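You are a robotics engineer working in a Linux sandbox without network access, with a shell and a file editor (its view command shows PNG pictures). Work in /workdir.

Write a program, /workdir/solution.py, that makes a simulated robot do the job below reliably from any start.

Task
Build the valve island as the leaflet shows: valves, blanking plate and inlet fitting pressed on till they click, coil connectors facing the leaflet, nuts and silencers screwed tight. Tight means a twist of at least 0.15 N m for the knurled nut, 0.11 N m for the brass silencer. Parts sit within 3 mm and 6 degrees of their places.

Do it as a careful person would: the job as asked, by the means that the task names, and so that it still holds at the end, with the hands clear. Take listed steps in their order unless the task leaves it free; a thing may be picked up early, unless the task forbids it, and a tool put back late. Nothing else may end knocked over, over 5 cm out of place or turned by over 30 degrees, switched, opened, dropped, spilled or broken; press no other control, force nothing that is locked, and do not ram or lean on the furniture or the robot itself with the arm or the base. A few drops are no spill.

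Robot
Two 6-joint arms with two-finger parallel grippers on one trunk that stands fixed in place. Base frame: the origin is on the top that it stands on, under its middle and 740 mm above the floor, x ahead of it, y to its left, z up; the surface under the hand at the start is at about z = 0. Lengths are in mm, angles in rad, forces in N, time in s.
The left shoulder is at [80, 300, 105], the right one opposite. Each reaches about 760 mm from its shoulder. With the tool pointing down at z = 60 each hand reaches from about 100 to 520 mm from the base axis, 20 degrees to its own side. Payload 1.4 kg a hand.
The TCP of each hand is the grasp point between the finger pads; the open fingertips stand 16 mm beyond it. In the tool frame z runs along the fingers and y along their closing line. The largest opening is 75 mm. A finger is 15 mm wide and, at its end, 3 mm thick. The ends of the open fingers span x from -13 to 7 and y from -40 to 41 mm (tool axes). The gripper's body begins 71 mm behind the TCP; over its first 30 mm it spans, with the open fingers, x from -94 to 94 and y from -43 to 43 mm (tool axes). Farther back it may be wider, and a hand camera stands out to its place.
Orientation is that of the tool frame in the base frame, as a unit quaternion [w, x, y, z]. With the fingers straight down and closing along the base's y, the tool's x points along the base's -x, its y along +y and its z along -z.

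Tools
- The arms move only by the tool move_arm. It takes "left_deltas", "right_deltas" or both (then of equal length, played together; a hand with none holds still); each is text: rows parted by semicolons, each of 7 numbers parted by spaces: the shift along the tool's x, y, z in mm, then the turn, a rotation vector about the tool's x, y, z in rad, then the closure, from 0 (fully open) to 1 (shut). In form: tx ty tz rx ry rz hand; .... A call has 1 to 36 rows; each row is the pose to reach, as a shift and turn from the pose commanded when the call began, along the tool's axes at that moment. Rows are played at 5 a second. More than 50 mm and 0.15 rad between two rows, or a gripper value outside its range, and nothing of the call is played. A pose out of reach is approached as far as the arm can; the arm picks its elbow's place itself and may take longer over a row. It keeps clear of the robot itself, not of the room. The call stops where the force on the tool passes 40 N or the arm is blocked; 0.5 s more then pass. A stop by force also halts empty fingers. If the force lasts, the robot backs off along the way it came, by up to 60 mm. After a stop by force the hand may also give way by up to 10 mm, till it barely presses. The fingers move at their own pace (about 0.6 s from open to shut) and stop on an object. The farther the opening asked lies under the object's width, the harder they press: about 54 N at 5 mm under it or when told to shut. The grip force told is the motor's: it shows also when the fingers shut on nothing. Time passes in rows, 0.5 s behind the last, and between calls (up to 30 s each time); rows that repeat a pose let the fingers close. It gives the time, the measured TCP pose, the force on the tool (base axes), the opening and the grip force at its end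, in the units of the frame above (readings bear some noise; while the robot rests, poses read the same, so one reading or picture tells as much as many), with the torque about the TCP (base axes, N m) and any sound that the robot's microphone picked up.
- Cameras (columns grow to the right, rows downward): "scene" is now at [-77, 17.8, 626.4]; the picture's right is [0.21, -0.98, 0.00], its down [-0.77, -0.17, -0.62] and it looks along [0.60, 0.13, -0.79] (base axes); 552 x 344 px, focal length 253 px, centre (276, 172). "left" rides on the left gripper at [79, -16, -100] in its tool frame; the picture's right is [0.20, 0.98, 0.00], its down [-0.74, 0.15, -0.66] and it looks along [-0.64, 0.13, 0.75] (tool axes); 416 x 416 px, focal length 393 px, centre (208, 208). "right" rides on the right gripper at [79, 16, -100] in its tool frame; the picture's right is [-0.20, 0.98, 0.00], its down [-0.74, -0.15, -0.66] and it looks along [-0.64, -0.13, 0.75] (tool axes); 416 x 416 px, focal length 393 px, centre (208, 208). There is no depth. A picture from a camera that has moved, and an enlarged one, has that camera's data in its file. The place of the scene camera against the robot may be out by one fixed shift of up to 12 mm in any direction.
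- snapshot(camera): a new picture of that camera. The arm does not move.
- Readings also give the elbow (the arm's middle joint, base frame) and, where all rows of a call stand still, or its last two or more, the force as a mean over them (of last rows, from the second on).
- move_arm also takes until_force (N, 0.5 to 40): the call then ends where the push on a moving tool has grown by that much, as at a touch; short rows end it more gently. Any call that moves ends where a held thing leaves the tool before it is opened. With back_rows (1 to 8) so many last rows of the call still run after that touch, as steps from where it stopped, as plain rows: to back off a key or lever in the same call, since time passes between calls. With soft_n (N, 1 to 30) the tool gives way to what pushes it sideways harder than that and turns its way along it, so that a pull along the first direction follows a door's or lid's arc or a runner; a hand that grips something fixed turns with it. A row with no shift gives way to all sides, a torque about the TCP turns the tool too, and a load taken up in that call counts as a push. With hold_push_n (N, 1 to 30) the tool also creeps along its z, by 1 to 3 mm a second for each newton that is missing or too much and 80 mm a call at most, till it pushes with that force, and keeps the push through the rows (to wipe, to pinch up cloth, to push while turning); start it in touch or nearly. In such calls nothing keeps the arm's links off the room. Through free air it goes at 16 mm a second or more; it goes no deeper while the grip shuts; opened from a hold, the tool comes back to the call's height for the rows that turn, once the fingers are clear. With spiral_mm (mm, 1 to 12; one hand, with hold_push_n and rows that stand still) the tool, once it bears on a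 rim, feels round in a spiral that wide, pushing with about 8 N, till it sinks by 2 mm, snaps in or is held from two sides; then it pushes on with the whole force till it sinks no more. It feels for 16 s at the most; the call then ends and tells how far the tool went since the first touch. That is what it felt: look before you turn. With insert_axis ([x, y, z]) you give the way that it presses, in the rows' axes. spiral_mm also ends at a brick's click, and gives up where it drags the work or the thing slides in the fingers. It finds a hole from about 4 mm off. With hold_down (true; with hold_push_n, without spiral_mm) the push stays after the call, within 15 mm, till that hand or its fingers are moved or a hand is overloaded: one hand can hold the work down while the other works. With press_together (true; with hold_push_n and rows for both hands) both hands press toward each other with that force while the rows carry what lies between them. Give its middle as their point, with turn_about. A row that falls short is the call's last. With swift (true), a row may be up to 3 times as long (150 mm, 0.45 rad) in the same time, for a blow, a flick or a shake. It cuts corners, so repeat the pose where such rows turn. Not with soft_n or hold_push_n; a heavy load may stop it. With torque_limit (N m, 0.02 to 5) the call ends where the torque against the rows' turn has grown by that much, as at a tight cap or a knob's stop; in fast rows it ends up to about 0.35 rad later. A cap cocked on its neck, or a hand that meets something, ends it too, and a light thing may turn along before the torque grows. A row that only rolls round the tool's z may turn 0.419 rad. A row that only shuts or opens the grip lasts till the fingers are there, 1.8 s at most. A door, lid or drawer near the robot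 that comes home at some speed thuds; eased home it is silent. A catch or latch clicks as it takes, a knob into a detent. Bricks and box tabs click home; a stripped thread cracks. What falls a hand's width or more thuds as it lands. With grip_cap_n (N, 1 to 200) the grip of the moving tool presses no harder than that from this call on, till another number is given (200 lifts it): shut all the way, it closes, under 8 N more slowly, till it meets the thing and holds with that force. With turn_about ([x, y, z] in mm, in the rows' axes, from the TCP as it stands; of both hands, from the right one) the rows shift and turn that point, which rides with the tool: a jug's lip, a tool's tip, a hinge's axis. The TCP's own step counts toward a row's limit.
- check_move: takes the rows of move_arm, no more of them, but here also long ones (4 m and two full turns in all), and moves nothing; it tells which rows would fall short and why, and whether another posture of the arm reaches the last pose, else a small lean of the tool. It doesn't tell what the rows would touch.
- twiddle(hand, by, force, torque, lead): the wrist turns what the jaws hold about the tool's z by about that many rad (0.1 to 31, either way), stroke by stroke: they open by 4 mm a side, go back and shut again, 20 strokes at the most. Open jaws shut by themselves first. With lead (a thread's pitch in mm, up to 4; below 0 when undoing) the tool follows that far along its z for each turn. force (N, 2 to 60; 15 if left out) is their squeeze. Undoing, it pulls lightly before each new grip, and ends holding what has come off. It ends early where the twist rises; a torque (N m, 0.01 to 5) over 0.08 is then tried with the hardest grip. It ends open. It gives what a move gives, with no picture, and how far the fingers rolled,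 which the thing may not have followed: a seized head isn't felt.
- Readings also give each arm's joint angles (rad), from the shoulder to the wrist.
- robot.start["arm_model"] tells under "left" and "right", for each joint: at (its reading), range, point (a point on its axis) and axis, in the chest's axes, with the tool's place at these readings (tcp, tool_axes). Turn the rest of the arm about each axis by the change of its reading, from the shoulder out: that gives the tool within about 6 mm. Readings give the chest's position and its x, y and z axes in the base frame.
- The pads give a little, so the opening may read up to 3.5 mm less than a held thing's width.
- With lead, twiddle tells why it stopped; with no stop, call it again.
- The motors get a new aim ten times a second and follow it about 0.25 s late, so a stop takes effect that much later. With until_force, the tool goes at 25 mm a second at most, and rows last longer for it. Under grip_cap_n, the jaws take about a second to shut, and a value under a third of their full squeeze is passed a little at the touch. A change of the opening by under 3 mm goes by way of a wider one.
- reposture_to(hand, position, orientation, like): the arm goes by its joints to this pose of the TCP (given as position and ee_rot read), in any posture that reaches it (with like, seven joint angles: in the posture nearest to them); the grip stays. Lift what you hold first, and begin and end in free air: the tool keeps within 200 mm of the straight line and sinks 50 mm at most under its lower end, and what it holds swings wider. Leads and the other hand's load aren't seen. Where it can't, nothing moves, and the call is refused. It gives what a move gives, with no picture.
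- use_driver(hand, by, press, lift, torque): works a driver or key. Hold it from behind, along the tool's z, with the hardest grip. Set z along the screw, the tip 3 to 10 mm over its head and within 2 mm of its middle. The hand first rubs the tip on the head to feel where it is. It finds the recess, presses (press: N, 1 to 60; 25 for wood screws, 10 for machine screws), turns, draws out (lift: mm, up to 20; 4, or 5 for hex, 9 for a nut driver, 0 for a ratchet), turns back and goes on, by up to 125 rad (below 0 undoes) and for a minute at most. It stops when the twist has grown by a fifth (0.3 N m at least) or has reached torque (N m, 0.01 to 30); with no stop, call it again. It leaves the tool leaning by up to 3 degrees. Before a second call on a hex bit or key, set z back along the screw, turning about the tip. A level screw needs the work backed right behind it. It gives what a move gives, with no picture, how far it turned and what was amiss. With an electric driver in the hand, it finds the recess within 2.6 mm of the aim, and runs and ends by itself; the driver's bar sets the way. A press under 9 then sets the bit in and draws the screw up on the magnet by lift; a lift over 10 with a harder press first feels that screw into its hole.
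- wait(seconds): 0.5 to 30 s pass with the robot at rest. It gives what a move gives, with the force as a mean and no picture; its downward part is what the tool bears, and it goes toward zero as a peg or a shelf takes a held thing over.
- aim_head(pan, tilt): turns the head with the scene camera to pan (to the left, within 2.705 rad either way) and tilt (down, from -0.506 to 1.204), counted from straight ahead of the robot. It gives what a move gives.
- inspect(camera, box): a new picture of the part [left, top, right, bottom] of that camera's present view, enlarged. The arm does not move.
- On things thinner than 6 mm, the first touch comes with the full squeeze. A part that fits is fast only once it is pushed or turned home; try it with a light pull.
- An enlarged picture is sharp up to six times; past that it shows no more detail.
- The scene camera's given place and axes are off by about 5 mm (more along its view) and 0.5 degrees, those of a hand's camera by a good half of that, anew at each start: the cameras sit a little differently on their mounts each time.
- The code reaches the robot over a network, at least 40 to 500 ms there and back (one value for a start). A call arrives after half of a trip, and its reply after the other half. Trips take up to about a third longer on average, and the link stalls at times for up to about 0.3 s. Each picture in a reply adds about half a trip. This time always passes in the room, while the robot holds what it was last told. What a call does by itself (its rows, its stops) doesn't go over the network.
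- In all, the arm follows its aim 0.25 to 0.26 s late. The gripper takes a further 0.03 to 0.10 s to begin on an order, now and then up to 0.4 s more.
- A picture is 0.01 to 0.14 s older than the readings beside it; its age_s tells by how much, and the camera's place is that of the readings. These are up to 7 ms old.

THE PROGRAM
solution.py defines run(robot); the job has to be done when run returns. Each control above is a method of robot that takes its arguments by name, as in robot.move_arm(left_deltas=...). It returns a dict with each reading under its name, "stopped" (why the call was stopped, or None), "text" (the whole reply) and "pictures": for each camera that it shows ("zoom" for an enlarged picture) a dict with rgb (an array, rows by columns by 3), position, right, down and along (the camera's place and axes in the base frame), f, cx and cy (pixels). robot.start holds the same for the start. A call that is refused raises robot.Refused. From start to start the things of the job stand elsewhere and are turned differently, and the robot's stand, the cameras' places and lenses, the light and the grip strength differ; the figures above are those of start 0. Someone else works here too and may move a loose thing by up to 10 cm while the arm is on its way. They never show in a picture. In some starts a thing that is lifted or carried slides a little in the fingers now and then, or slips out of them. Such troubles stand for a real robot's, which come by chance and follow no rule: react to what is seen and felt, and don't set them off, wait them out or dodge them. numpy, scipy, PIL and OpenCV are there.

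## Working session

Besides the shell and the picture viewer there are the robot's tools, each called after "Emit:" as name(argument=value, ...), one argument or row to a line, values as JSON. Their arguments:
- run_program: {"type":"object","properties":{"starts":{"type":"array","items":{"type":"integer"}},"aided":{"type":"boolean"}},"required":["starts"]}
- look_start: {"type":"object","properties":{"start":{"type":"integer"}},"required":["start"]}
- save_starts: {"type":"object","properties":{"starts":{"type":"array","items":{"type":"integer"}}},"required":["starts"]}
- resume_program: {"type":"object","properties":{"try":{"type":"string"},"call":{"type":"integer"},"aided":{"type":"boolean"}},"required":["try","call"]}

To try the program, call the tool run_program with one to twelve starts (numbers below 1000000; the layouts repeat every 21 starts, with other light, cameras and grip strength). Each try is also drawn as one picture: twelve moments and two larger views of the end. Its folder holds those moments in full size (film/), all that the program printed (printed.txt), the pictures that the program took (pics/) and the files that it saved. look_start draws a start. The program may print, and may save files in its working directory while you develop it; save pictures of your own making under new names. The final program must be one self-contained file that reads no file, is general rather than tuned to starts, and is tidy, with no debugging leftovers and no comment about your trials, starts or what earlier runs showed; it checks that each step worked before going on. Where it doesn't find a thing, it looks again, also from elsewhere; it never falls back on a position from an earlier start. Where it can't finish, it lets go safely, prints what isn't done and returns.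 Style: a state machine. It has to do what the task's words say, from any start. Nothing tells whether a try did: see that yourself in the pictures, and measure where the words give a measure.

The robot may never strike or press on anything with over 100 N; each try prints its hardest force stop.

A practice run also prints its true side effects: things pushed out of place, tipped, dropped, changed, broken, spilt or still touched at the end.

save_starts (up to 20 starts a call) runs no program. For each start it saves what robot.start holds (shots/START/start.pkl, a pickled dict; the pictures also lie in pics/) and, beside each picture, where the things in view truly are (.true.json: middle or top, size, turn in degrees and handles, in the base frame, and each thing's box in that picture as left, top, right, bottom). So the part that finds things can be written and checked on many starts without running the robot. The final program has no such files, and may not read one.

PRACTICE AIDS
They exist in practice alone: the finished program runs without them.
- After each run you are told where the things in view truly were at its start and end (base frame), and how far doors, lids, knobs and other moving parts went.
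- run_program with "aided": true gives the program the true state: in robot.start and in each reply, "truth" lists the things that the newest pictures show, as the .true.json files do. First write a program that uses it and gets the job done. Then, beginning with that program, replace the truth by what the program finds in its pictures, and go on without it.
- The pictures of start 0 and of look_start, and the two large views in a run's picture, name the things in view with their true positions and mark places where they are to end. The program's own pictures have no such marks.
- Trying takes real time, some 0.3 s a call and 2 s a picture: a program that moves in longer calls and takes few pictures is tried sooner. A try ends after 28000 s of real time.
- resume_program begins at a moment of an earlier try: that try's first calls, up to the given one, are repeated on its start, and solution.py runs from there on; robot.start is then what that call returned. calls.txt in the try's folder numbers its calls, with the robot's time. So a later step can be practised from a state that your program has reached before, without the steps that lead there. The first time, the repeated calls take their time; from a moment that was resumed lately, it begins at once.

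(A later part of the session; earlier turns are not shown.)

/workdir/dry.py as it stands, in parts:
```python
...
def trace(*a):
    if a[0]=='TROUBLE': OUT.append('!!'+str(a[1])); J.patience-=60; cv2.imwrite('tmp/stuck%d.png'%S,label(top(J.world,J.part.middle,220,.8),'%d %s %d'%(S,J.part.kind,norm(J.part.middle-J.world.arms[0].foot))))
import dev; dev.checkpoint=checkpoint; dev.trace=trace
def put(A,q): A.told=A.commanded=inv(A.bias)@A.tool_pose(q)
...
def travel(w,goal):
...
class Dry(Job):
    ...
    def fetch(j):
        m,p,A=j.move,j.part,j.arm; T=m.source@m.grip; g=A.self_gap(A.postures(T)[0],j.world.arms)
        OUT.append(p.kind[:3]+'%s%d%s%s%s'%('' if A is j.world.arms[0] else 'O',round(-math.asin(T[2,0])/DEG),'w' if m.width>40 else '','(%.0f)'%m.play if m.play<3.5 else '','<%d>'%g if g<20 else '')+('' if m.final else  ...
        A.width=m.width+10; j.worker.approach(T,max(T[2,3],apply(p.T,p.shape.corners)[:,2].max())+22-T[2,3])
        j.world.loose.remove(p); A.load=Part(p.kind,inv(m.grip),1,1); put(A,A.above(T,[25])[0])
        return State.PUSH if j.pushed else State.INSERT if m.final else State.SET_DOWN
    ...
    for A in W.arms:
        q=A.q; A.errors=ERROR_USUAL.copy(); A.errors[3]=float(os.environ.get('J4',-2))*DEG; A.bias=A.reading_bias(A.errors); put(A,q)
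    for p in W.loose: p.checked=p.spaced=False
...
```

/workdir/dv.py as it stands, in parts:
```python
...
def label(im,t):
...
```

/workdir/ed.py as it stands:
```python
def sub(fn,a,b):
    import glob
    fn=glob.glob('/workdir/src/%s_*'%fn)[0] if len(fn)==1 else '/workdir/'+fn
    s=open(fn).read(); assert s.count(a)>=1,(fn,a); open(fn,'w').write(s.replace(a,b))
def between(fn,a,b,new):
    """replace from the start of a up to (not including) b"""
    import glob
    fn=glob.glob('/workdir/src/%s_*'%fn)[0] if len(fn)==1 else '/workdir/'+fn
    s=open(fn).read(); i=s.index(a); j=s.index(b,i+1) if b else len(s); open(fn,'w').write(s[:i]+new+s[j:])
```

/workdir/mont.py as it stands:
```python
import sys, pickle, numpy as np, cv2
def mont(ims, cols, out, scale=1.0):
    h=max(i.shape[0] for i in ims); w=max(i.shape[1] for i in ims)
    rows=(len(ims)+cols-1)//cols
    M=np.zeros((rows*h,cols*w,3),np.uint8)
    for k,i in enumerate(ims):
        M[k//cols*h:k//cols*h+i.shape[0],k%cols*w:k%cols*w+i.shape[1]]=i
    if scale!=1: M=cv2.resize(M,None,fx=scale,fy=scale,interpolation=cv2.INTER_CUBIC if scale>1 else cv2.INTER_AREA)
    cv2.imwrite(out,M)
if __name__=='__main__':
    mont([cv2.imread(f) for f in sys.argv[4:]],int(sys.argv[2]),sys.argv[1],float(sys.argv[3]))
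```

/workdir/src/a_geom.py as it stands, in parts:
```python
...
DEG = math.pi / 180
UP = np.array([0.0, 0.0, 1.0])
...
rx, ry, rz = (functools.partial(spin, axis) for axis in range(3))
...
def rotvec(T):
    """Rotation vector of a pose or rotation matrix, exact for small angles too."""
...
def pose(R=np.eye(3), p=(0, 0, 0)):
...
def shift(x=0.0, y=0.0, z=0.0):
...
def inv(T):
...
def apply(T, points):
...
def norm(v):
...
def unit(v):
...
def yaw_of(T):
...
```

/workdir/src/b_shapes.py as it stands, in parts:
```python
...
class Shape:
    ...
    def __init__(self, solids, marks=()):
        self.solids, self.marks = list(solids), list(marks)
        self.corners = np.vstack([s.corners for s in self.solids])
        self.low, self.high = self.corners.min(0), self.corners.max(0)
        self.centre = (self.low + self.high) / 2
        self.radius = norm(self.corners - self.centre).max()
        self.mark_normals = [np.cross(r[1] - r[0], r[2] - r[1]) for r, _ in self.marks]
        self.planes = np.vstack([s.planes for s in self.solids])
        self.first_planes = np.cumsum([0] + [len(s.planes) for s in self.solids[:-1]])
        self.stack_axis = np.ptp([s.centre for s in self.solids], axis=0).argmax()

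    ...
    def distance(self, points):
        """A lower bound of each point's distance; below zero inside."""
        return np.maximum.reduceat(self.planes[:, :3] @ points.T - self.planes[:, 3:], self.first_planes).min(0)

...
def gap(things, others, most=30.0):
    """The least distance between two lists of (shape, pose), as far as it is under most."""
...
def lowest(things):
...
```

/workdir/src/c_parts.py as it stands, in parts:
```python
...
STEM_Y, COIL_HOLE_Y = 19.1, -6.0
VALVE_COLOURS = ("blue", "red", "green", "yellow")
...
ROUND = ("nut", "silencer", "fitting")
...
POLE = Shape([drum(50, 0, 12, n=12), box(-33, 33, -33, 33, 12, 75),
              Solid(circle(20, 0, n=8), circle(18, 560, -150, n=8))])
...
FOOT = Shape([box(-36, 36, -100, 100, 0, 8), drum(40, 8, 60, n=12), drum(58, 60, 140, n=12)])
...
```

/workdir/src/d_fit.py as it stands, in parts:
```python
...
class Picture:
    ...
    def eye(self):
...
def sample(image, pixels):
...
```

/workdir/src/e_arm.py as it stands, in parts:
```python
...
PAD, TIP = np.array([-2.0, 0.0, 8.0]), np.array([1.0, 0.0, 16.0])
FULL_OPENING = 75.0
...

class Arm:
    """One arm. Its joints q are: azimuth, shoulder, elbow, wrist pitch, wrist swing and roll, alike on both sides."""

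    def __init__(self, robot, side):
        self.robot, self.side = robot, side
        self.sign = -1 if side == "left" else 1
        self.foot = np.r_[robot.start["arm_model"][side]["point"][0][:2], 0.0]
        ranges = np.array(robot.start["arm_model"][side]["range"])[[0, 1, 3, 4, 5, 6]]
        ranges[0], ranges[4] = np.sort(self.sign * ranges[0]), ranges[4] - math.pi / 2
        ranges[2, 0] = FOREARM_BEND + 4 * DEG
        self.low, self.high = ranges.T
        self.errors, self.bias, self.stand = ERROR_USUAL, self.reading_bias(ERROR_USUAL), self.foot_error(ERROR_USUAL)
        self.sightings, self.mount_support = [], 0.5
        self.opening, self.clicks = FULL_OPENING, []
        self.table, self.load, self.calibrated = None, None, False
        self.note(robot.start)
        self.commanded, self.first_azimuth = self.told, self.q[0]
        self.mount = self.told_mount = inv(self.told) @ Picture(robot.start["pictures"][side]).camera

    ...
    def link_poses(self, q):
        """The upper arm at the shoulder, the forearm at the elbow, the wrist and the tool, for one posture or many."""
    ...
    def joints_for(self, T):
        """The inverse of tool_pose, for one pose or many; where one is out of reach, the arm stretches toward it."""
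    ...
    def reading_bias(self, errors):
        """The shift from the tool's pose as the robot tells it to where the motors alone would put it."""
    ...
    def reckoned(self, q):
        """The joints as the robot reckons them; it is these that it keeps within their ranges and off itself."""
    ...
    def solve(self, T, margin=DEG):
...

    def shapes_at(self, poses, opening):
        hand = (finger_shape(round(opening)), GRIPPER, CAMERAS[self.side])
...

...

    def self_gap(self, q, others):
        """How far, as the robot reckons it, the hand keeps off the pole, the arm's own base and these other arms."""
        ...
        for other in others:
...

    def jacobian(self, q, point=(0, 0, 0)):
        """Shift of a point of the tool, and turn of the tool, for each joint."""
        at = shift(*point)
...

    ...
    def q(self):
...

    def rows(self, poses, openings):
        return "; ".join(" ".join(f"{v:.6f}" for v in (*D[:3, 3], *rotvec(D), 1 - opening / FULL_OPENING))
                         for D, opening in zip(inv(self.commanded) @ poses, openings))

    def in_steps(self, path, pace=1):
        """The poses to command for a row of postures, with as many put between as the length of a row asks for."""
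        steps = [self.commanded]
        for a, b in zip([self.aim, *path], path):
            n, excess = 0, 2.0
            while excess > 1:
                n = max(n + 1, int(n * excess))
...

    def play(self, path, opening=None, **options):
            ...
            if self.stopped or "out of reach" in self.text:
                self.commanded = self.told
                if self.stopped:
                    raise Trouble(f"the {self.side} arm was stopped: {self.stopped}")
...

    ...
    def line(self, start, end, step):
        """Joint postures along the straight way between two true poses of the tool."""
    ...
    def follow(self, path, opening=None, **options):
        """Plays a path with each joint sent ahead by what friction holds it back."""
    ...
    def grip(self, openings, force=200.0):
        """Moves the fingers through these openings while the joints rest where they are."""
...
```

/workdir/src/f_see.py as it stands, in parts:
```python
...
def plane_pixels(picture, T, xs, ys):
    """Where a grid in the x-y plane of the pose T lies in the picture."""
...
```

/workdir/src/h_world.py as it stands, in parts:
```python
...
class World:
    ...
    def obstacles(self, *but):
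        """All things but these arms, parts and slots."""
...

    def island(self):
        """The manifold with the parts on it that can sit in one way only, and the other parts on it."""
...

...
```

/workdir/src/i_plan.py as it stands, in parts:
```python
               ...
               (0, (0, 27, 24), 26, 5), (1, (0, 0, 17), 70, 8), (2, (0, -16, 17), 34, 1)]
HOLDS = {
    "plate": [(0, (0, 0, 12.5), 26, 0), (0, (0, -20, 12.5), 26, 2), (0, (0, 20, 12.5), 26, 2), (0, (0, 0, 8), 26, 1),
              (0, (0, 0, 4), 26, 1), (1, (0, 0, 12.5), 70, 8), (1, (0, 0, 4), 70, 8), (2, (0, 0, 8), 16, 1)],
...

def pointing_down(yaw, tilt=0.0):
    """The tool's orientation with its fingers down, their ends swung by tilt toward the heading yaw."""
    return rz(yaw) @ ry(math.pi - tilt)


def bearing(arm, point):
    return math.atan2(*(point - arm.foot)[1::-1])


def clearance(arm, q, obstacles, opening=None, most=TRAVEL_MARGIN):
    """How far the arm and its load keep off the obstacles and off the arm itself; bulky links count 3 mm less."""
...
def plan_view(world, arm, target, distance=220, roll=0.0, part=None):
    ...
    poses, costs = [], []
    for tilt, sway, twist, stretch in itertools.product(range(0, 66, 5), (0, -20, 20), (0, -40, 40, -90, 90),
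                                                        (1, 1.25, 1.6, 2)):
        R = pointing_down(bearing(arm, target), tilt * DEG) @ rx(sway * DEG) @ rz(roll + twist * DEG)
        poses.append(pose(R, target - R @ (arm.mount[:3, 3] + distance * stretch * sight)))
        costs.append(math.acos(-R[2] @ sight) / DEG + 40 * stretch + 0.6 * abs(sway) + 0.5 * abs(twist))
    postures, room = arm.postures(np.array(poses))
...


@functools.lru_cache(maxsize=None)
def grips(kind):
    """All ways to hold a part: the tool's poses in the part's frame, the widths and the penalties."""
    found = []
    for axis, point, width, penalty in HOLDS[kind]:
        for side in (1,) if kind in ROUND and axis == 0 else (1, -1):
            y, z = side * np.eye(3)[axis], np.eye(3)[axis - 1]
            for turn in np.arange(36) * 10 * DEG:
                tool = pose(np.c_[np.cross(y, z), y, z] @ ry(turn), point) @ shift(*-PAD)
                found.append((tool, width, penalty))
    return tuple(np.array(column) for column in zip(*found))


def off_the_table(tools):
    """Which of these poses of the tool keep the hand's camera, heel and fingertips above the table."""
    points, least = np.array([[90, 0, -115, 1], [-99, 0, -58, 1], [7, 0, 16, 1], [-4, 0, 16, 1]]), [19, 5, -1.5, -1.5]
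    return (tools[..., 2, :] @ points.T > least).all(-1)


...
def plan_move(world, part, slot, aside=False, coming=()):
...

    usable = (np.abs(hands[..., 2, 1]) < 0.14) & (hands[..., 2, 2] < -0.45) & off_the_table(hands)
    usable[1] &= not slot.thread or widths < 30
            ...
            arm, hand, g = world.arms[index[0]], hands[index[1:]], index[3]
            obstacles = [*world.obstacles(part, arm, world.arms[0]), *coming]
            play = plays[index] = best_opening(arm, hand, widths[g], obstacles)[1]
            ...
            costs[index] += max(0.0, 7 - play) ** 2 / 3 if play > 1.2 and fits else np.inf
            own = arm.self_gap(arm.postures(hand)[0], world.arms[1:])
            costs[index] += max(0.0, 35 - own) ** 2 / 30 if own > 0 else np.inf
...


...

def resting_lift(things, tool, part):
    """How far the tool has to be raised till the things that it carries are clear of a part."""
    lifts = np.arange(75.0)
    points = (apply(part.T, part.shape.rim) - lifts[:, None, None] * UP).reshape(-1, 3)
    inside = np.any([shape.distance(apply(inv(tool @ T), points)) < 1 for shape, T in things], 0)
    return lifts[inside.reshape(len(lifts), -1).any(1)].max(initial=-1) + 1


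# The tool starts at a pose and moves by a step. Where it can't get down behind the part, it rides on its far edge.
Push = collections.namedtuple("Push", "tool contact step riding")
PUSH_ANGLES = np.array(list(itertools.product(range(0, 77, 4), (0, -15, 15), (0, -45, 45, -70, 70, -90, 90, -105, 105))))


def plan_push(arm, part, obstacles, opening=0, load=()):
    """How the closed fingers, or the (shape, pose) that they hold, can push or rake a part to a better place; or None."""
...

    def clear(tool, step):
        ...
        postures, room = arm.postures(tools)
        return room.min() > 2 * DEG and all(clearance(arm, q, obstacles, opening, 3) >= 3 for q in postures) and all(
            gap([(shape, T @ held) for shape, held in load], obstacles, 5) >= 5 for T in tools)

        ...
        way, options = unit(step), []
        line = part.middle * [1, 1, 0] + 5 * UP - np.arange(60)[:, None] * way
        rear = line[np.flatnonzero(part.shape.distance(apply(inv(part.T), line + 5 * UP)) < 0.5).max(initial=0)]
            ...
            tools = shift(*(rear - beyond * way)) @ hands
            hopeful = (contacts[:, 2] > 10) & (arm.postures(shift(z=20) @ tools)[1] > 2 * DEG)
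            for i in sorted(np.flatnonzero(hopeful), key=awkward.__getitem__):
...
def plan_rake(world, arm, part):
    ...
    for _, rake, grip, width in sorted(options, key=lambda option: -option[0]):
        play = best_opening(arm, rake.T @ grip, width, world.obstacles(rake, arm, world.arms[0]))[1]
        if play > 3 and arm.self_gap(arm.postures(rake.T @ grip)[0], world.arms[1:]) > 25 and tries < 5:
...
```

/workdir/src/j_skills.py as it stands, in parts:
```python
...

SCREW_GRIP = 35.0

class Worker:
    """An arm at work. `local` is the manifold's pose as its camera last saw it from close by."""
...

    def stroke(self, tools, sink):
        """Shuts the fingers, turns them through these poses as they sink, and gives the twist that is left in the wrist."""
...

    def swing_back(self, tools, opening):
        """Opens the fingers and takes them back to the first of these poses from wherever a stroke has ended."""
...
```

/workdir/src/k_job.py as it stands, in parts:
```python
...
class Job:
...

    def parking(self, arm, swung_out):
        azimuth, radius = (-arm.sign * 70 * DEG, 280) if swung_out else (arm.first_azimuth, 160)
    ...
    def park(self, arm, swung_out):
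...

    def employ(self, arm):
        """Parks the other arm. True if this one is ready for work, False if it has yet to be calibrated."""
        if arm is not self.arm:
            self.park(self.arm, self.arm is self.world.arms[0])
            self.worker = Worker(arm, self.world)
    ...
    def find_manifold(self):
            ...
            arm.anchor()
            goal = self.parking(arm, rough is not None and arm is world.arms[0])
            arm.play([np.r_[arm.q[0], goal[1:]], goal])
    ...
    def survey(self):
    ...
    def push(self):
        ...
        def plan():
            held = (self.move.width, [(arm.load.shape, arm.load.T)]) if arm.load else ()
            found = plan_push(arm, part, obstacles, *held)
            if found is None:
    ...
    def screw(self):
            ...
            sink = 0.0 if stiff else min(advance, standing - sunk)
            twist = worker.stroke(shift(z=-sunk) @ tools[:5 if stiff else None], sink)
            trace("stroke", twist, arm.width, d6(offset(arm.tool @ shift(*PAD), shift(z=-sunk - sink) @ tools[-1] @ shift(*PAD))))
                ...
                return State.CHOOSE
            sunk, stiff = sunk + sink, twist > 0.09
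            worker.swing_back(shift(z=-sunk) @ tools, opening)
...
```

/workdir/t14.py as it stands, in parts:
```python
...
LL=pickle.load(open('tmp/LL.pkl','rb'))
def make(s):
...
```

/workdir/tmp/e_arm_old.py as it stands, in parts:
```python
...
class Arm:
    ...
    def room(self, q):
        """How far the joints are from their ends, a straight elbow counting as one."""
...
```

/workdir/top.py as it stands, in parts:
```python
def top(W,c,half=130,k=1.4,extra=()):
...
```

```bash
cd /workdir && pkill -f dry.py; tail -n 2 tmp/dry2.txt | cut -c1-300; cat > tmp/e.py <<'E'
from ed import *
between('e','    def rows(self','    def in_steps','''    def rows(self, poses, openings):
        """The text that commands these poses; a turn runs on past half a circle, rather than jump to the other side."""
        rows, turn = [], np.zeros(3)
        for D, opening in zip(inv(self.commanded) @ poses, openings):
            turns = rotvec(D) - np.outer([0, 2 * math.pi], unit(rotvec(D)))
            turn = turns[norm(turns - turn).argmin()]
            rows.append(" ".join(f"{v:.6f}" for v in (*D[:3, 3], *turn, 1 - opening / FULL_OPENING)))
        return "; ".join(rows)

''')
sub('i','''range(0, 66, 5), (0, -20, 20), (0, -40, 40, -90, 90),
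                                                        (1, 1.25, 1.6, 2)):''','''range(-35, 66, 5), (0, -20, 20),
                                                        (0, -40, 40, -75, 75, -110, 110), (1, 1.25, 1.6, 2)):''')
sub('i','''0.6 * abs(sway) + 0.5 * abs(twist))''','''0.6 * abs(sway) + 0.5 * abs(twist) - 2 * min(tilt, 0))''')
sub('j','SCREW_GRIP = 35.0','SCREW_GRIP, STIFF = 30.0, 0.09')
between('j','    def stroke(self','    def swing_back','''    def stroke(self, tools, sink, piece=30):
        """Shuts the fingers and turns them through these poses as they sink, so many at a time, till it gets stiff.

        Gives the twist that is left in the wrist.
        """
        arm = self.arm
        path = arm.solve(np.array([shift(z=-sink * s) @ T for s, T in zip(np.linspace(0, 1, len(tools)), tools)]), 0.0)
        arm.grip([0, 0], SCREW_GRIP)
        for postures in np.array_split(path, math.ceil(len(path) / piece)):
            arm.follow(postures[::-2][::-1], swift=True)
            if arm.moment[2] > STIFF:
                break
        return arm.moment[2]

''')
sub('k','''tools[:5 if stiff else None], sink)''','''tools[:5 if stiff else None], sink,
                                  8 if standing - sunk - sink < 1 else 30)''')
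sub('k','twist > 0.09','twist > STIFF')
sub('i','''def plan_push(arm, part, obstacles, opening=0, load=()):''','''def plan_push(arm, part, obstacles, opening=0, load=(), margin=2 * DEG):''')
sub('i','''return room.min() > 2 * DEG and all(clearance(arm, q, obstacles, opening, 3)''','''return room.min() > margin and all(clearance(arm, q, obstacles, opening, 3)''')
sub('i','''line = part.middle * [1, 1, 0] + 5 * UP -''','''line = part.middle * [1, 1, 0] + (lowest([(part.shape, part.T)]) + 5) * UP -''')
sub('i','''@ tools)[1] > 2 * DEG)''','''@ tools)[1] > margin)''')
sub('k','''found = plan_push(arm, part, obstacles, *held)''','''found = plan_push(arm, part, obstacles, *held) or plan_push(arm, part, obstacles, *held, margin=0.0)''')
E
./py tmp/e.py; cat > tmp/prof.py <<'E'
import cProfile,pstats,sys,signal
def h(*a): raise SystemExit
signal.signal(signal.SIGALRM,h); signal.alarm(60)
sys.argv=['dry.py',sys.argv[1]]
p=cProfile.Profile(); p.enable()
try: exec(open('dry.py').read())
except SystemExit: print(OUT)
p.disable(); pstats.Stats(p).sort_stats('cumtime').print_stats(22)
E
J4=-6 ./py tmp/prof.py 12 | cut -c1-400 | sed 's#/workdir/src/##' | grep -v "^$"
```

```text
Terminated                 J4=-6 timeout 200 nice ./py dry.py $s
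9 timeout
['PUSH:gre@595/t32/24r']Traceback (most recent call last):
  File "/workdir/tmp/prof.py", line 8, in <module>
    p.disable(); pstats.Stats(p).sort_stats('cumtime').print_stats(22)
    ^^^^^^^^^
AttributeError: 'Part' object has no attribute 'disable'
```

```bash
cd /workdir && sed -i 's/^p=cProfile.Profile(); p.enable()/_p=cProfile.Profile(); _p.enable()/; s/^p.disable(); pstats.Stats(p)/_p.disable(); pstats.Stats(_p)/' tmp/prof.py; (J4=-6 ./py tmp/prof.py 9 | cut -c1-200 | sed 's#/workdir/src/##' | grep -v "^$" > tmp/p9.txt &); J4=-6 ./py tmp/prof.py 12 | cut -c1-200 | sed 's#/workdir/src/##' | grep -v "^$"; sleep 2; cat tmp/p9.txt; cat > tmp/tv.py <<'E'
from t14 import *
exec(open('top.py').read())
ims=[]
for s in map(int,sys.argv[1:]):
    W=make(s); c=np.mean([p.middle for p in W.loose],0); ims.append(label(top(W,c,430,.58),s))
cv2.imwrite('tmp/tv.png',np.vstack([np.hstack(ims[i:i+3]) for i in range(0,len(ims),3)]))
E
./py tmp/tv.py 12 19 9 8 14 17
```

```text
['PUSH:gre@595/t32/24r']
         6268584 function calls (6265960 primitive calls) in 59.971 seconds
   Ordered by: cumulative time
   List reduced from 1256 to 22 due to restriction <22>
   ncalls  tottime  percall  cumtime  percall filename:lineno(function)
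    130/1    0.006    0.000   59.996   59.996 {built-in method builtins.exec}
        1    0.000    0.000   59.301   59.301 k_job.py:26(run)
        5    0.000    0.000   58.583   11.717 k_job.py:160(choose)
        5    0.000    0.000   58.572   11.714 {built-in method builtins.next}
       23    0.000    0.000   58.572    2.547 k_job.py:177(<genexpr>)
       19    0.003    0.000   58.572    3.083 k_job.py:187(bring_out)
        6    0.275    0.046   53.357    8.893 i_plan.py:293(plan_push)
        4    0.000    0.000   53.163   13.291 k_job.py:211(push_on)
    18381    3.022    0.000   37.001    0.002 i_plan.py:280(resting_lift)
    56480    4.893    0.000   31.411    0.001 b_shapes.py:103(distance)
    56480   25.935    0.000   25.935    0.000 {method 'reduceat' of 'numpy.ufunc' objects}
     5986    0.253    0.000   14.778    0.002 i_plan.py:302(clear)
    24772   11.145    0.000   14.493    0.001 b_shapes.py:135(gap)
     6908    0.069    0.000   14.377    0.002 i_plan.py:34(clearance)
     6138    0.007    0.000   11.967    0.002 {built-in method builtins.all}
       23    0.123    0.005    5.404    0.235 i_plan.py:159(plan_move)
   151930    3.106    0.000    3.158    0.000 a_geom.py:68(apply)
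     6985    0.106    0.000    3.139    0.000 e_arm.py:111(postures)
      286    0.004    0.000    2.884    0.010 i_plan.py:123(best_opening)
   441413    2.513    0.000    2.513    0.000 {method 'reduce' of 'numpy.ufunc' objects}
     6985    0.106    0.000    1.810    0.000 e_arm.py:106(rooms)
   211511    0.101    0.000    1.548    0.000 {method 'all' of 'numpy.ndarray' objects}
['sil0', 'sil10', 'fit0', 'pla40>', '!!no clear way for the right arm', 'pla40>']
         8300399 function calls (8297686 primitive calls) in 59.999 seconds
   Ordered by: cumulative time
   List reduced from 1267 to 22 due to restriction <22>
   ncalls  tottime  percall  cumtime  percall filename:lineno(function)
    130/1    0.004    0.000   60.000   60.000 {built-in method builtins.exec}
        1    0.001    0.001   59.285   59.285 k_job.py:26(run)
       10    0.001    0.000   54.059    5.406 k_job.py:160(choose)
       10    0.000    0.000   54.042    5.404 {built-in method builtins.next}
       27    0.000    0.000   52.776    1.955 k_job.py:177(<genexpr>)
       17    0.004    0.000   52.776    3.104 k_job.py:187(bring_out)
        1    0.000    0.000   42.405   42.405 k_job.py:211(push_on)
        1    0.211    0.211   42.405   42.405 i_plan.py:293(plan_push)
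    11736    2.446    0.000   30.227    0.003 i_plan.py:280(resting_lift)
    42311    4.079    0.000   25.771    0.001 b_shapes.py:103(distance)
    42311   21.192    0.001   21.192    0.001 {method 'reduceat' of 'numpy.ufunc' objects}
     9117    0.090    0.000   20.049    0.002 i_plan.py:34(clearance)
    29444   14.975    0.001   19.554    0.001 b_shapes.py:135(gap)
       23    0.159    0.007   11.633    0.506 i_plan.py:159(plan_move)
     4269    0.198    0.000   11.542    0.003 i_plan.py:302(clear)
     8024    0.021    0.000    9.417    0.001 i_plan.py:305(<genexpr>)
     4048    0.006    0.000    9.415    0.002 {built-in method builtins.all}
      751    0.017    0.000    8.012    0.011 i_plan.py:123(best_opening)
       13    0.000    0.000    4.218    0.324 <string>:10(travel)
       13    0.001    0.000    4.215    0.324 i_plan.py:50(plan_route)
       47    0.009    0.000    4.056    0.086 i_plan.py:57(least_clearance)
        8    0.000    0.000    3.866    0.483 j_skills.py:37(approach)
```

View /workdir/tmp/tv.png

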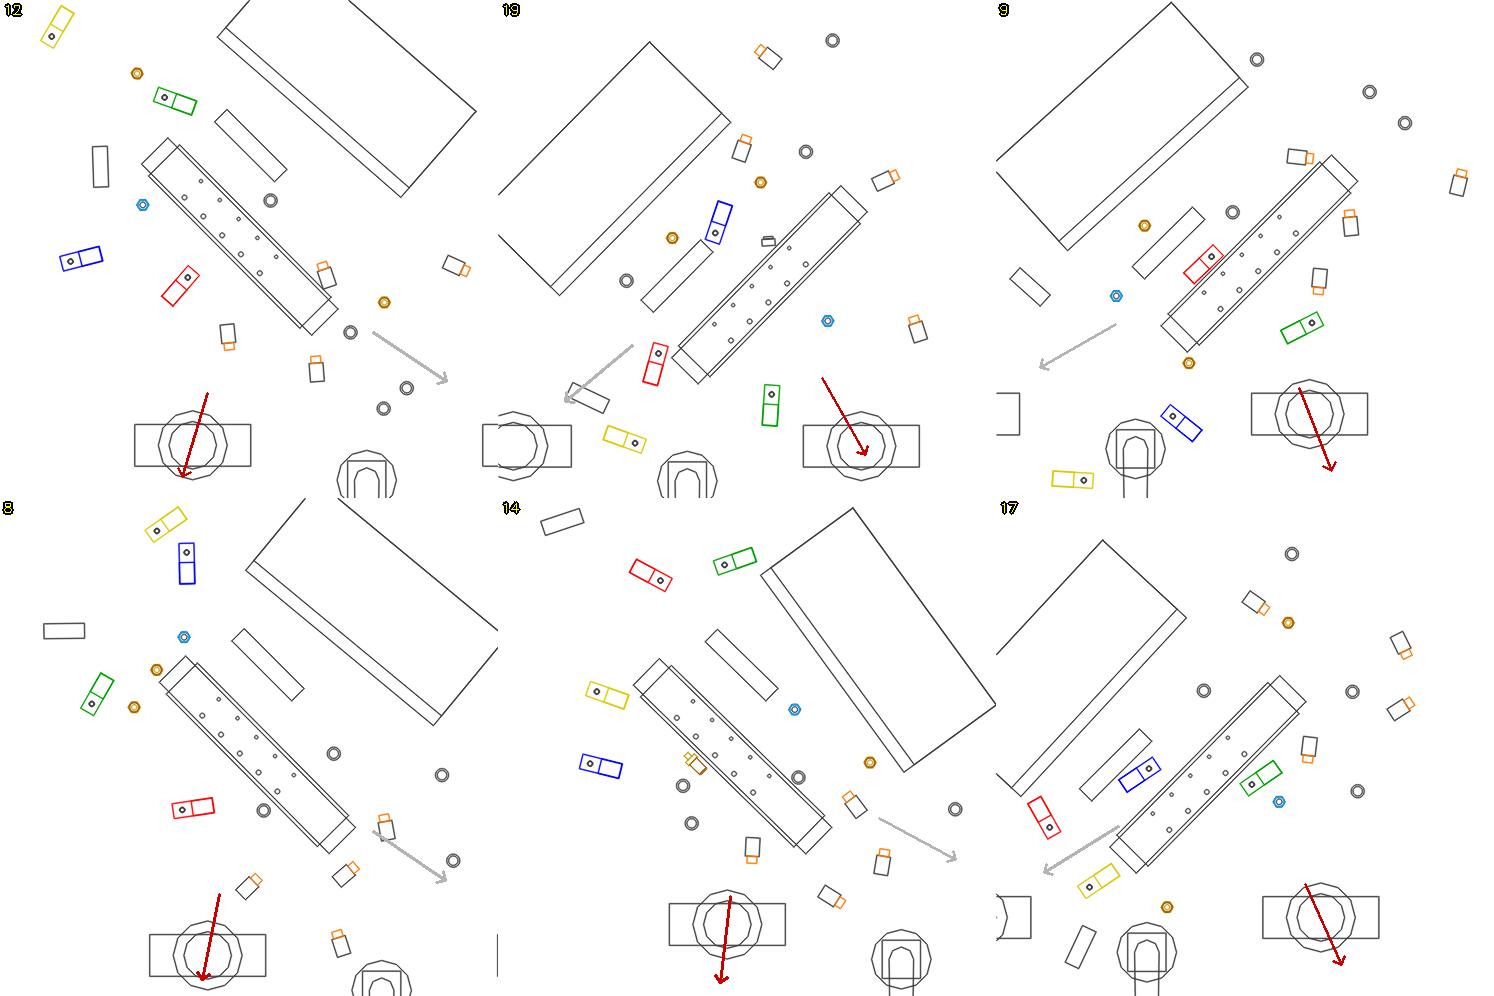

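```bash
cd /workdir; pgrep -fa "dry.py|prof.py" | head -3; grep -n "STIFF\b" src/j_skills.py src/k_job.py | cut -c1-120; grep -n "margin=0.0" src/k_job.py | cut -c1-140; cat ed.py; python3 mont.py tmp/m.png 4 1 tmp/stuck0.png tmp/stuck10.png tmp/stuck11.png tmp/stuck14.png tmp/stuck15.png tmp/stuck16.png tmp/stuck17.png tmp/stuck9.png
```

```text
src/j_skills.py:5:SCREW_GRIP, STIFF = 30.0, 0.09
src/j_skills.py:197:            if arm.moment[2] > STIFF:
src/k_job.py:454:            sunk, stiff = sunk + sink, twist > STIFF
254:            found = plan_push(arm, part, obstacles, *held) or plan_push(arm, part, obstacles, *held, margin=0.0)
def sub(fn,a,b):
    import glob
    fn=glob.glob('/workdir/src/%s_*'%fn)[0] if len(fn)==1 else '/workdir/'+fn
    s=open(fn).read(); assert s.count(a)>=1,(fn,a); open(fn,'w').write(s.replace(a,b))
def between(fn,a,b,new):
    """replace from the start of a up to (not including) b"""
    import glob
    fn=glob.glob('/workdir/src/%s_*'%fn)[0] if len(fn)==1 else '/workdir/'+fn
    s=open(fn).read(); i=s.index(a); j=s.index(b,i+1) if b else len(s); open(fn,'w').write(s[:i]+new+s[j:])
```

View /workdir/tmp/m.png

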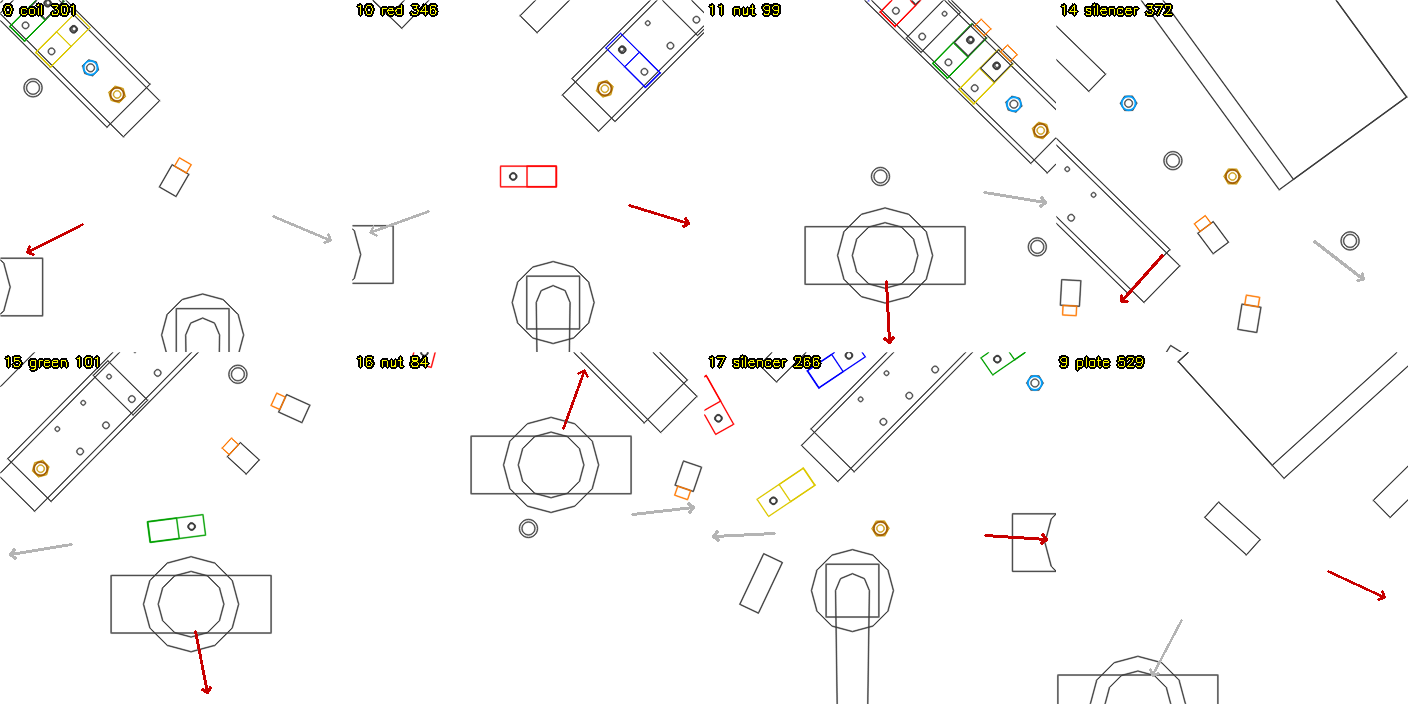

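```bash
cd /workdir && cp -r src bak/src_035 && cat > tmp/e.py <<'E'
from ed import *
sub('b','''        self.planes = np.vstack([s.planes for s in self.solids])
        self.first_planes = np.cumsum([0] + [len(s.planes) for s in self.solids[:-1]])
''','')
sub('b','''        return np.maximum.reduceat(self.planes[:, :3] @ points.T - self.planes[:, 3:], self.first_planes).min(0)''',
'''        return functools.reduce(np.minimum, ((s.planes[:, :3] @ points.T - s.planes[:, 3:]).max(0) for s in self.solids))''')
between('i','def resting_lift','# The tool starts at a pose','''def resting_lift(things, tool, part):
    """How far the tool has to be raised till the things that it carries are clear of a part."""
    lift = 0.0
    for shape, T in things:
        points, down = apply(inv(tool @ T) @ part.T, part.shape.rim), -(tool @ T)[2, :3]
        for planes in (solid.planes for solid in shape.solids):
            pace = planes[:, :3] @ down + 1e-9
            crossings = (planes[:, 3:] + 1 - planes[:, :3] @ points.T) / pace[:, None]
            enter, leave = crossings[pace < 0].max(0), crossings[pace > 0].min(0)
            lift = leave[leave > enter].max(initial=lift)
    return lift


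''')
# parking lives with the arm; plans count the idle arm as parked
sub('e','''        self.commanded, self.first_azimuth = self.told, self.q[0]
''','''        self.commanded = self.told
''')
sub('e','''    def shapes_at(self''','''    def parking(self, swung_out=True):
        """A posture out of the other arm's way, or one drawn in toward the front that uncovers the table at the side."""
        azimuth, radius = (-self.sign * 70 * DEG, 262) if swung_out else (0.0, 142)
        return self.joints_for(pose(pointing_down(azimuth), self.foot + rz(azimuth) @ [radius, 0, 140]))

    def shapes_at(self''')
between('e','    def self_gap','    def jacobian','''    def self_gap(self, q, arms):
        """How far, as the robot reckons it, the hand keeps off the pole, the arm's own base and the other arm, parked."""
        body = self.shapes_at(self.link_poses(self.reckoned(q)), 40)
        robot = [(POLE, pose()), body[5]] + [(FOOT, shift(*arm.foot)) for arm in arms]
        robot += [arm.body(arm.parking(), 40)[link] for arm in arms if arm is not self for link in (4, 5)]
        return gap(body[:4], robot, 45)

''')
between('i','def pointing_down','def bearing','')
sub('e','class Arm:','''def pointing_down(yaw, tilt=0.0):
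    """The tool's orientation with its fingers down, their ends swung by tilt toward the heading yaw."""
    return rz(yaw) @ ry(math.pi - tilt)


class Arm:''')
sub('h','''    def island(self):''','''    def in_the_way_of(self, arm, *but):
        """The obstacles that an arm will have once the other one is parked."""
        other = next(a for a in self.arms if a is not arm)
        parked = [(FOOT, shift(*other.foot)), *other.body(other.parking(), 0)[4:]]
        return self.obstacles(*but, *self.arms) + [(shape, T, 10) for shape, T in parked]

    def island(self):''')
sub('i','[*world.obstacles(part, arm, world.arms[0]), *coming]','[*world.in_the_way_of(arm, part), *coming]')
sub('i','world.arms[1:]','world.arms')
sub('i','world.obstacles(rake, arm, world.arms[0])','world.in_the_way_of(arm, rake)')
sub('i','world.obstacles(part, arm, world.arms[0])','world.in_the_way_of(arm, part)')
sub('k','world.obstacles(part, arm, world.arms[0])','world.in_the_way_of(arm, part)')
between('k','    def parking(self','    def employ','''    def park(self, arm, swung_out=True):
        goal = arm.parking(swung_out)
        if np.abs(arm.q - goal).max() > 5 * DEG:
            Worker(arm, self.world).travel(goal)

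''')
sub('k','self.park(self.arm, self.arm is self.world.arms[0])','self.park(self.arm)')
sub('k','''goal = self.parking(arm, rough is not None and arm is world.arms[0])''','''goal = arm.parking()''')
# stem holds
between('i','@functools.lru_cache(maxsize=None)\ndef grips','def off_the_table','''@functools.lru_cache(maxsize=None)
def grips(kind):
    """All ways to hold a part: the tool's poses in the part's frame, the widths and the penalties."""
    found = []
    for axis, point, width, penalty in HOLDS[kind]:
        for side in (1,) if kind in ROUND and axis == 0 else (1, -1):
            y, z = side * np.eye(3)[axis], np.eye(3)[axis - 1]
            for turn in np.arange(36) * 10 * DEG:
                tool = pose(np.c_[np.cross(y, z), y, z] @ ry(turn), point) @ shift(*-PAD)
                found.append((tool, width, penalty))
    if kind in VALVE_COLOURS:
        for yaw, tilt in itertools.product(range(0, 360, 15), (-20, 0, 15, 30, 40, 50, 56, 62, 66)):
            tool = pose(pointing_down(yaw * DEG, tilt * DEG), (0, STEM_Y, 48 + abs(tilt) / 8)) @ shift(*-PAD)
            found.append((tool, STEM_WIDTH, STEM_PENALTY))
    return tuple(np.array(column) for column in zip(*found))


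''')
sub('i','''HOLDS = {
    "plate"''','''STEM_WIDTH, STEM_PENALTY = 8.7, 6
HOLDS = {
    "plate"''')
sub('i','(hands[..., 2, 2] < -0.45)','(hands[..., 2, 2] < -0.38)')
sub('dry.py',"'w' if m.width>40 else ''","'w' if m.width>40 else 's' if m.width<10 else ''")
sub('dry.py',"A.bias=A.reading_bias(A.errors); put(A,q)","A.bias=A.reading_bias(A.errors); put(A,A.parking())")
sub('dry.py',"""A.self_gap(A.postures(T)[0],j.world.arms)""","""A.self_gap(A.postures(T)[0],j.world.arms)""")
E
./py tmp/e.py; cat > dall <<'E'
#!/bin/bash
cd /workdir; printf "%s\n" ${@:-$(seq 0 19)} | xargs -P2 -I{} bash -c "timeout ${TO:-100} ./py dry.py {} 2>&1 | tail -n 4 || echo {} timeout" | sort -n | cut -c1-330
E
chmod +x dall; J4=-6 ./dall
```

```text
0 21s done 16 moves 21 PUSH:yel@706/t64/200r blu50s> PUSH:pla@729/t60/200r pla20w(2) gre30s yel50s CAL
1 18s done 15 moves 24 PUSH:red@711/t64/200r coi0w> SEARCH
2 24s done 14 moves 21 PUSH:coi@438/t8/104 coi20w> yel15s SEARCH
3 20s done 16 moves 22 blu50s> PUSH:nut@698/t48/160r blu15s coi20w>
4 13s done 4 moves 10 PUSH:coi@607/t36/72r !!no clear way for the right arm !!no clear way for the right arm !!no clear way for the right arm
5 18s done 16 moves 26 coi0w> PUSH:coi@681/t60/136r red50s> PUSH:coi@733/t56/184r CAL
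6 4s done 0 moves 3 !!no view for the left hand !!no view for the left hand !!no view for the left hand
7 59s done 16 moves 25 CAL PUSH:coi@454/t8/96r PUSH:pla@435/t8/112r gre56s
8 23s done 16 moves 25 PUSH:pla@611/t32/144r PUSH:blu@677/t48/200r red50s> PUSH:yel@746/t64/176r yel40s> coi-10w>
9 25s done 16 moves 20 CAL blu20<19> red0s yelO-20s>
10 15s done 16 moves 19 coi50w>
11 20s done 12 moves 25 PUSH:gre@707/t64/200r yel50s> PUSH:red@741/t60/200r red40s !!no view for the left hand !!no view for the left hand !!no view for the left hand
12 47s done 16 moves 22 blu50s> PUSH:yel@758/t76/192r sil50(3) gre50s coi0w> coi-10(1)>
13 51s done 16 moves 22 PUSH:fit@227/t52/63r red0s blu0(3)<19>> coi-10w(3)>
14 16s done 0 moves 8 red50s> PUSH:pla@750/t68/200r PUSH:pla@550/t24/31 sil-15w> !!no clear way for the left arm !!no clear way for the left arm
15 14s done 4 moves 8 PUSH:fit@353/t0/136 !!no view for the right hand !!no view for the right hand !!no view for the right hand
16 3s done 0 moves 3 !!no view for the left hand !!no view for the left hand !!no view for the left hand
17 25s done 16 moves 22 CAL PUSH:blu@380/t0/24r pla0<15>
18 22s done 16 moves 26 nut30(2)> PUSH:coi@655/t56/144r coi30w> PUSH:coi@696/t64/184r
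```

View /workdir/runs/035_start0/film.png

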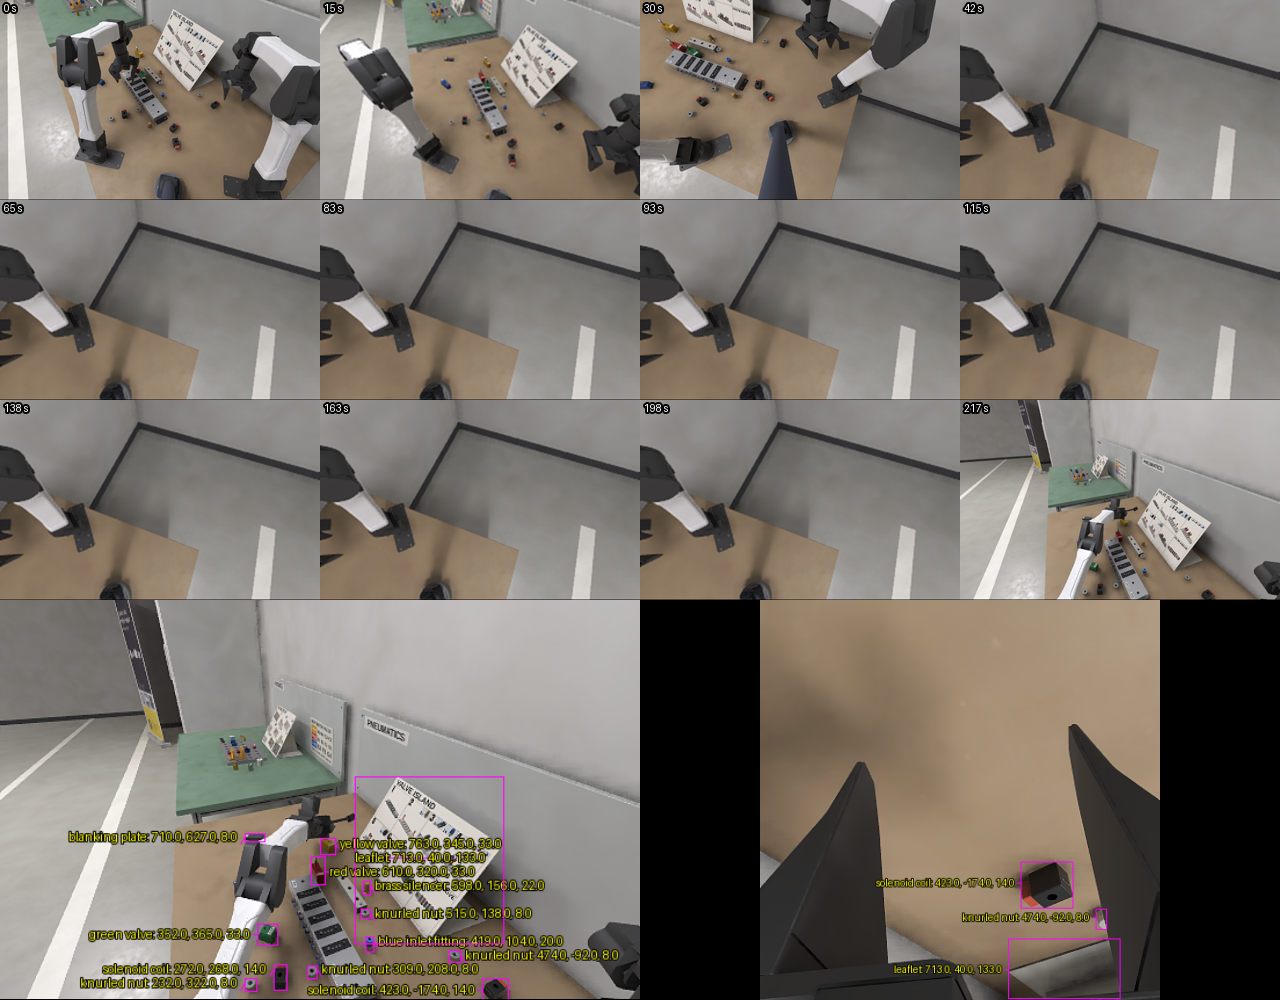

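```bash
cd /workdir && cat > tmp/b.py <<'E'
from t14 import *
ims=[]
for s in range(20):
    D=survey(s); M=D['M']; L=inv(M)@LL[s]
    print(s,apply(inv(M),[[60,300,0],[60,-300,0]])[:,:2].round().tolist(),L[:2,3].round(),round(yaw_of(L)/DEG),end=' | ' if s%2==0 else '\n')
    if s in(0,2,5,7,12,16):
        p=D['whole']; im=sample(p.rgb,plane_pixels(p,M,np.arange(-1000,1000,4.),np.arange(700,-600,-4.)))[...,::-1].copy()
        for y in (500,400,0,-400): cv2.line(im,(0,(700-y)//4),(500,(700-y)//4),(0,255,0),1)
        for x in (-700,0,700): cv2.line(im,((x+1000)//4,0),((x+1000)//4,400),(0,255,0),1)
        ims.append(label(im,s))
cv2.imwrite('tmp/m.png',np.vstack([np.hstack(ims[:3]),np.hstack(ims[3:])]))
E
./py tmp/b.py
```

```text
0 [[199.0, -307.0], [623.0, 118.0]] [-81. 235.] -3 | 1 [[98.0, -313.0], [524.0, 110.0]] [ -1. 229.] 3
2 [[-521.0, 121.0], [-97.0, -303.0]] [ 30. 239.] 3 | 3 [[-615.0, 119.0], [-192.0, -307.0]] [  6. 235.] -4
4 [[-572.0, 122.0], [-146.0, -300.0]] [-37. 216.] -1 | 5 [[-620.0, 116.0], [-195.0, -308.0]] [ 41. 235.] 0
6 [[8.0, -226.0], [608.0, -218.0]] [-100.  198.] -3 | 7 [[81.0, -299.0], [505.0, 126.0]] [ -9. 256.] -7
8 [[185.0, -304.0], [608.0, 122.0]] [-31. 232.] 6 | 9 [[-559.0, 168.0], [-135.0, -257.0]] [-20. 229.] -3
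10 [[-569.0, 111.0], [-145.0, -313.0]] [-81. 239.] 1 | 11 [[136.0, -248.0], [564.0, 172.0]] [-117.  211.] 3
12 [[198.0, -311.0], [621.0, 114.0]] [-62. 232.] 4 | 13 [[-572.0, 166.0], [-146.0, -256.0]] [-32. 239.] 3
14 [[196.0, -214.0], [625.0, 206.0]] [ 24. 224.] -10 | 15 [[-575.0, 174.0], [-154.0, -253.0]] [-60. 250.] -3
16 [[140.0, -158.0], [564.0, 267.0]] [ 28. 239.] 7 | 17 [[-461.0, 115.0], [-38.0, -312.0]] [-44. 211.] 2
18 [[-562.0, 121.0], [-137.0, -302.0]] [-62. 220.] 1 | 19 [[-508.0, 120.0], [-87.0, -308.0]] [-57. 247.] 0
```

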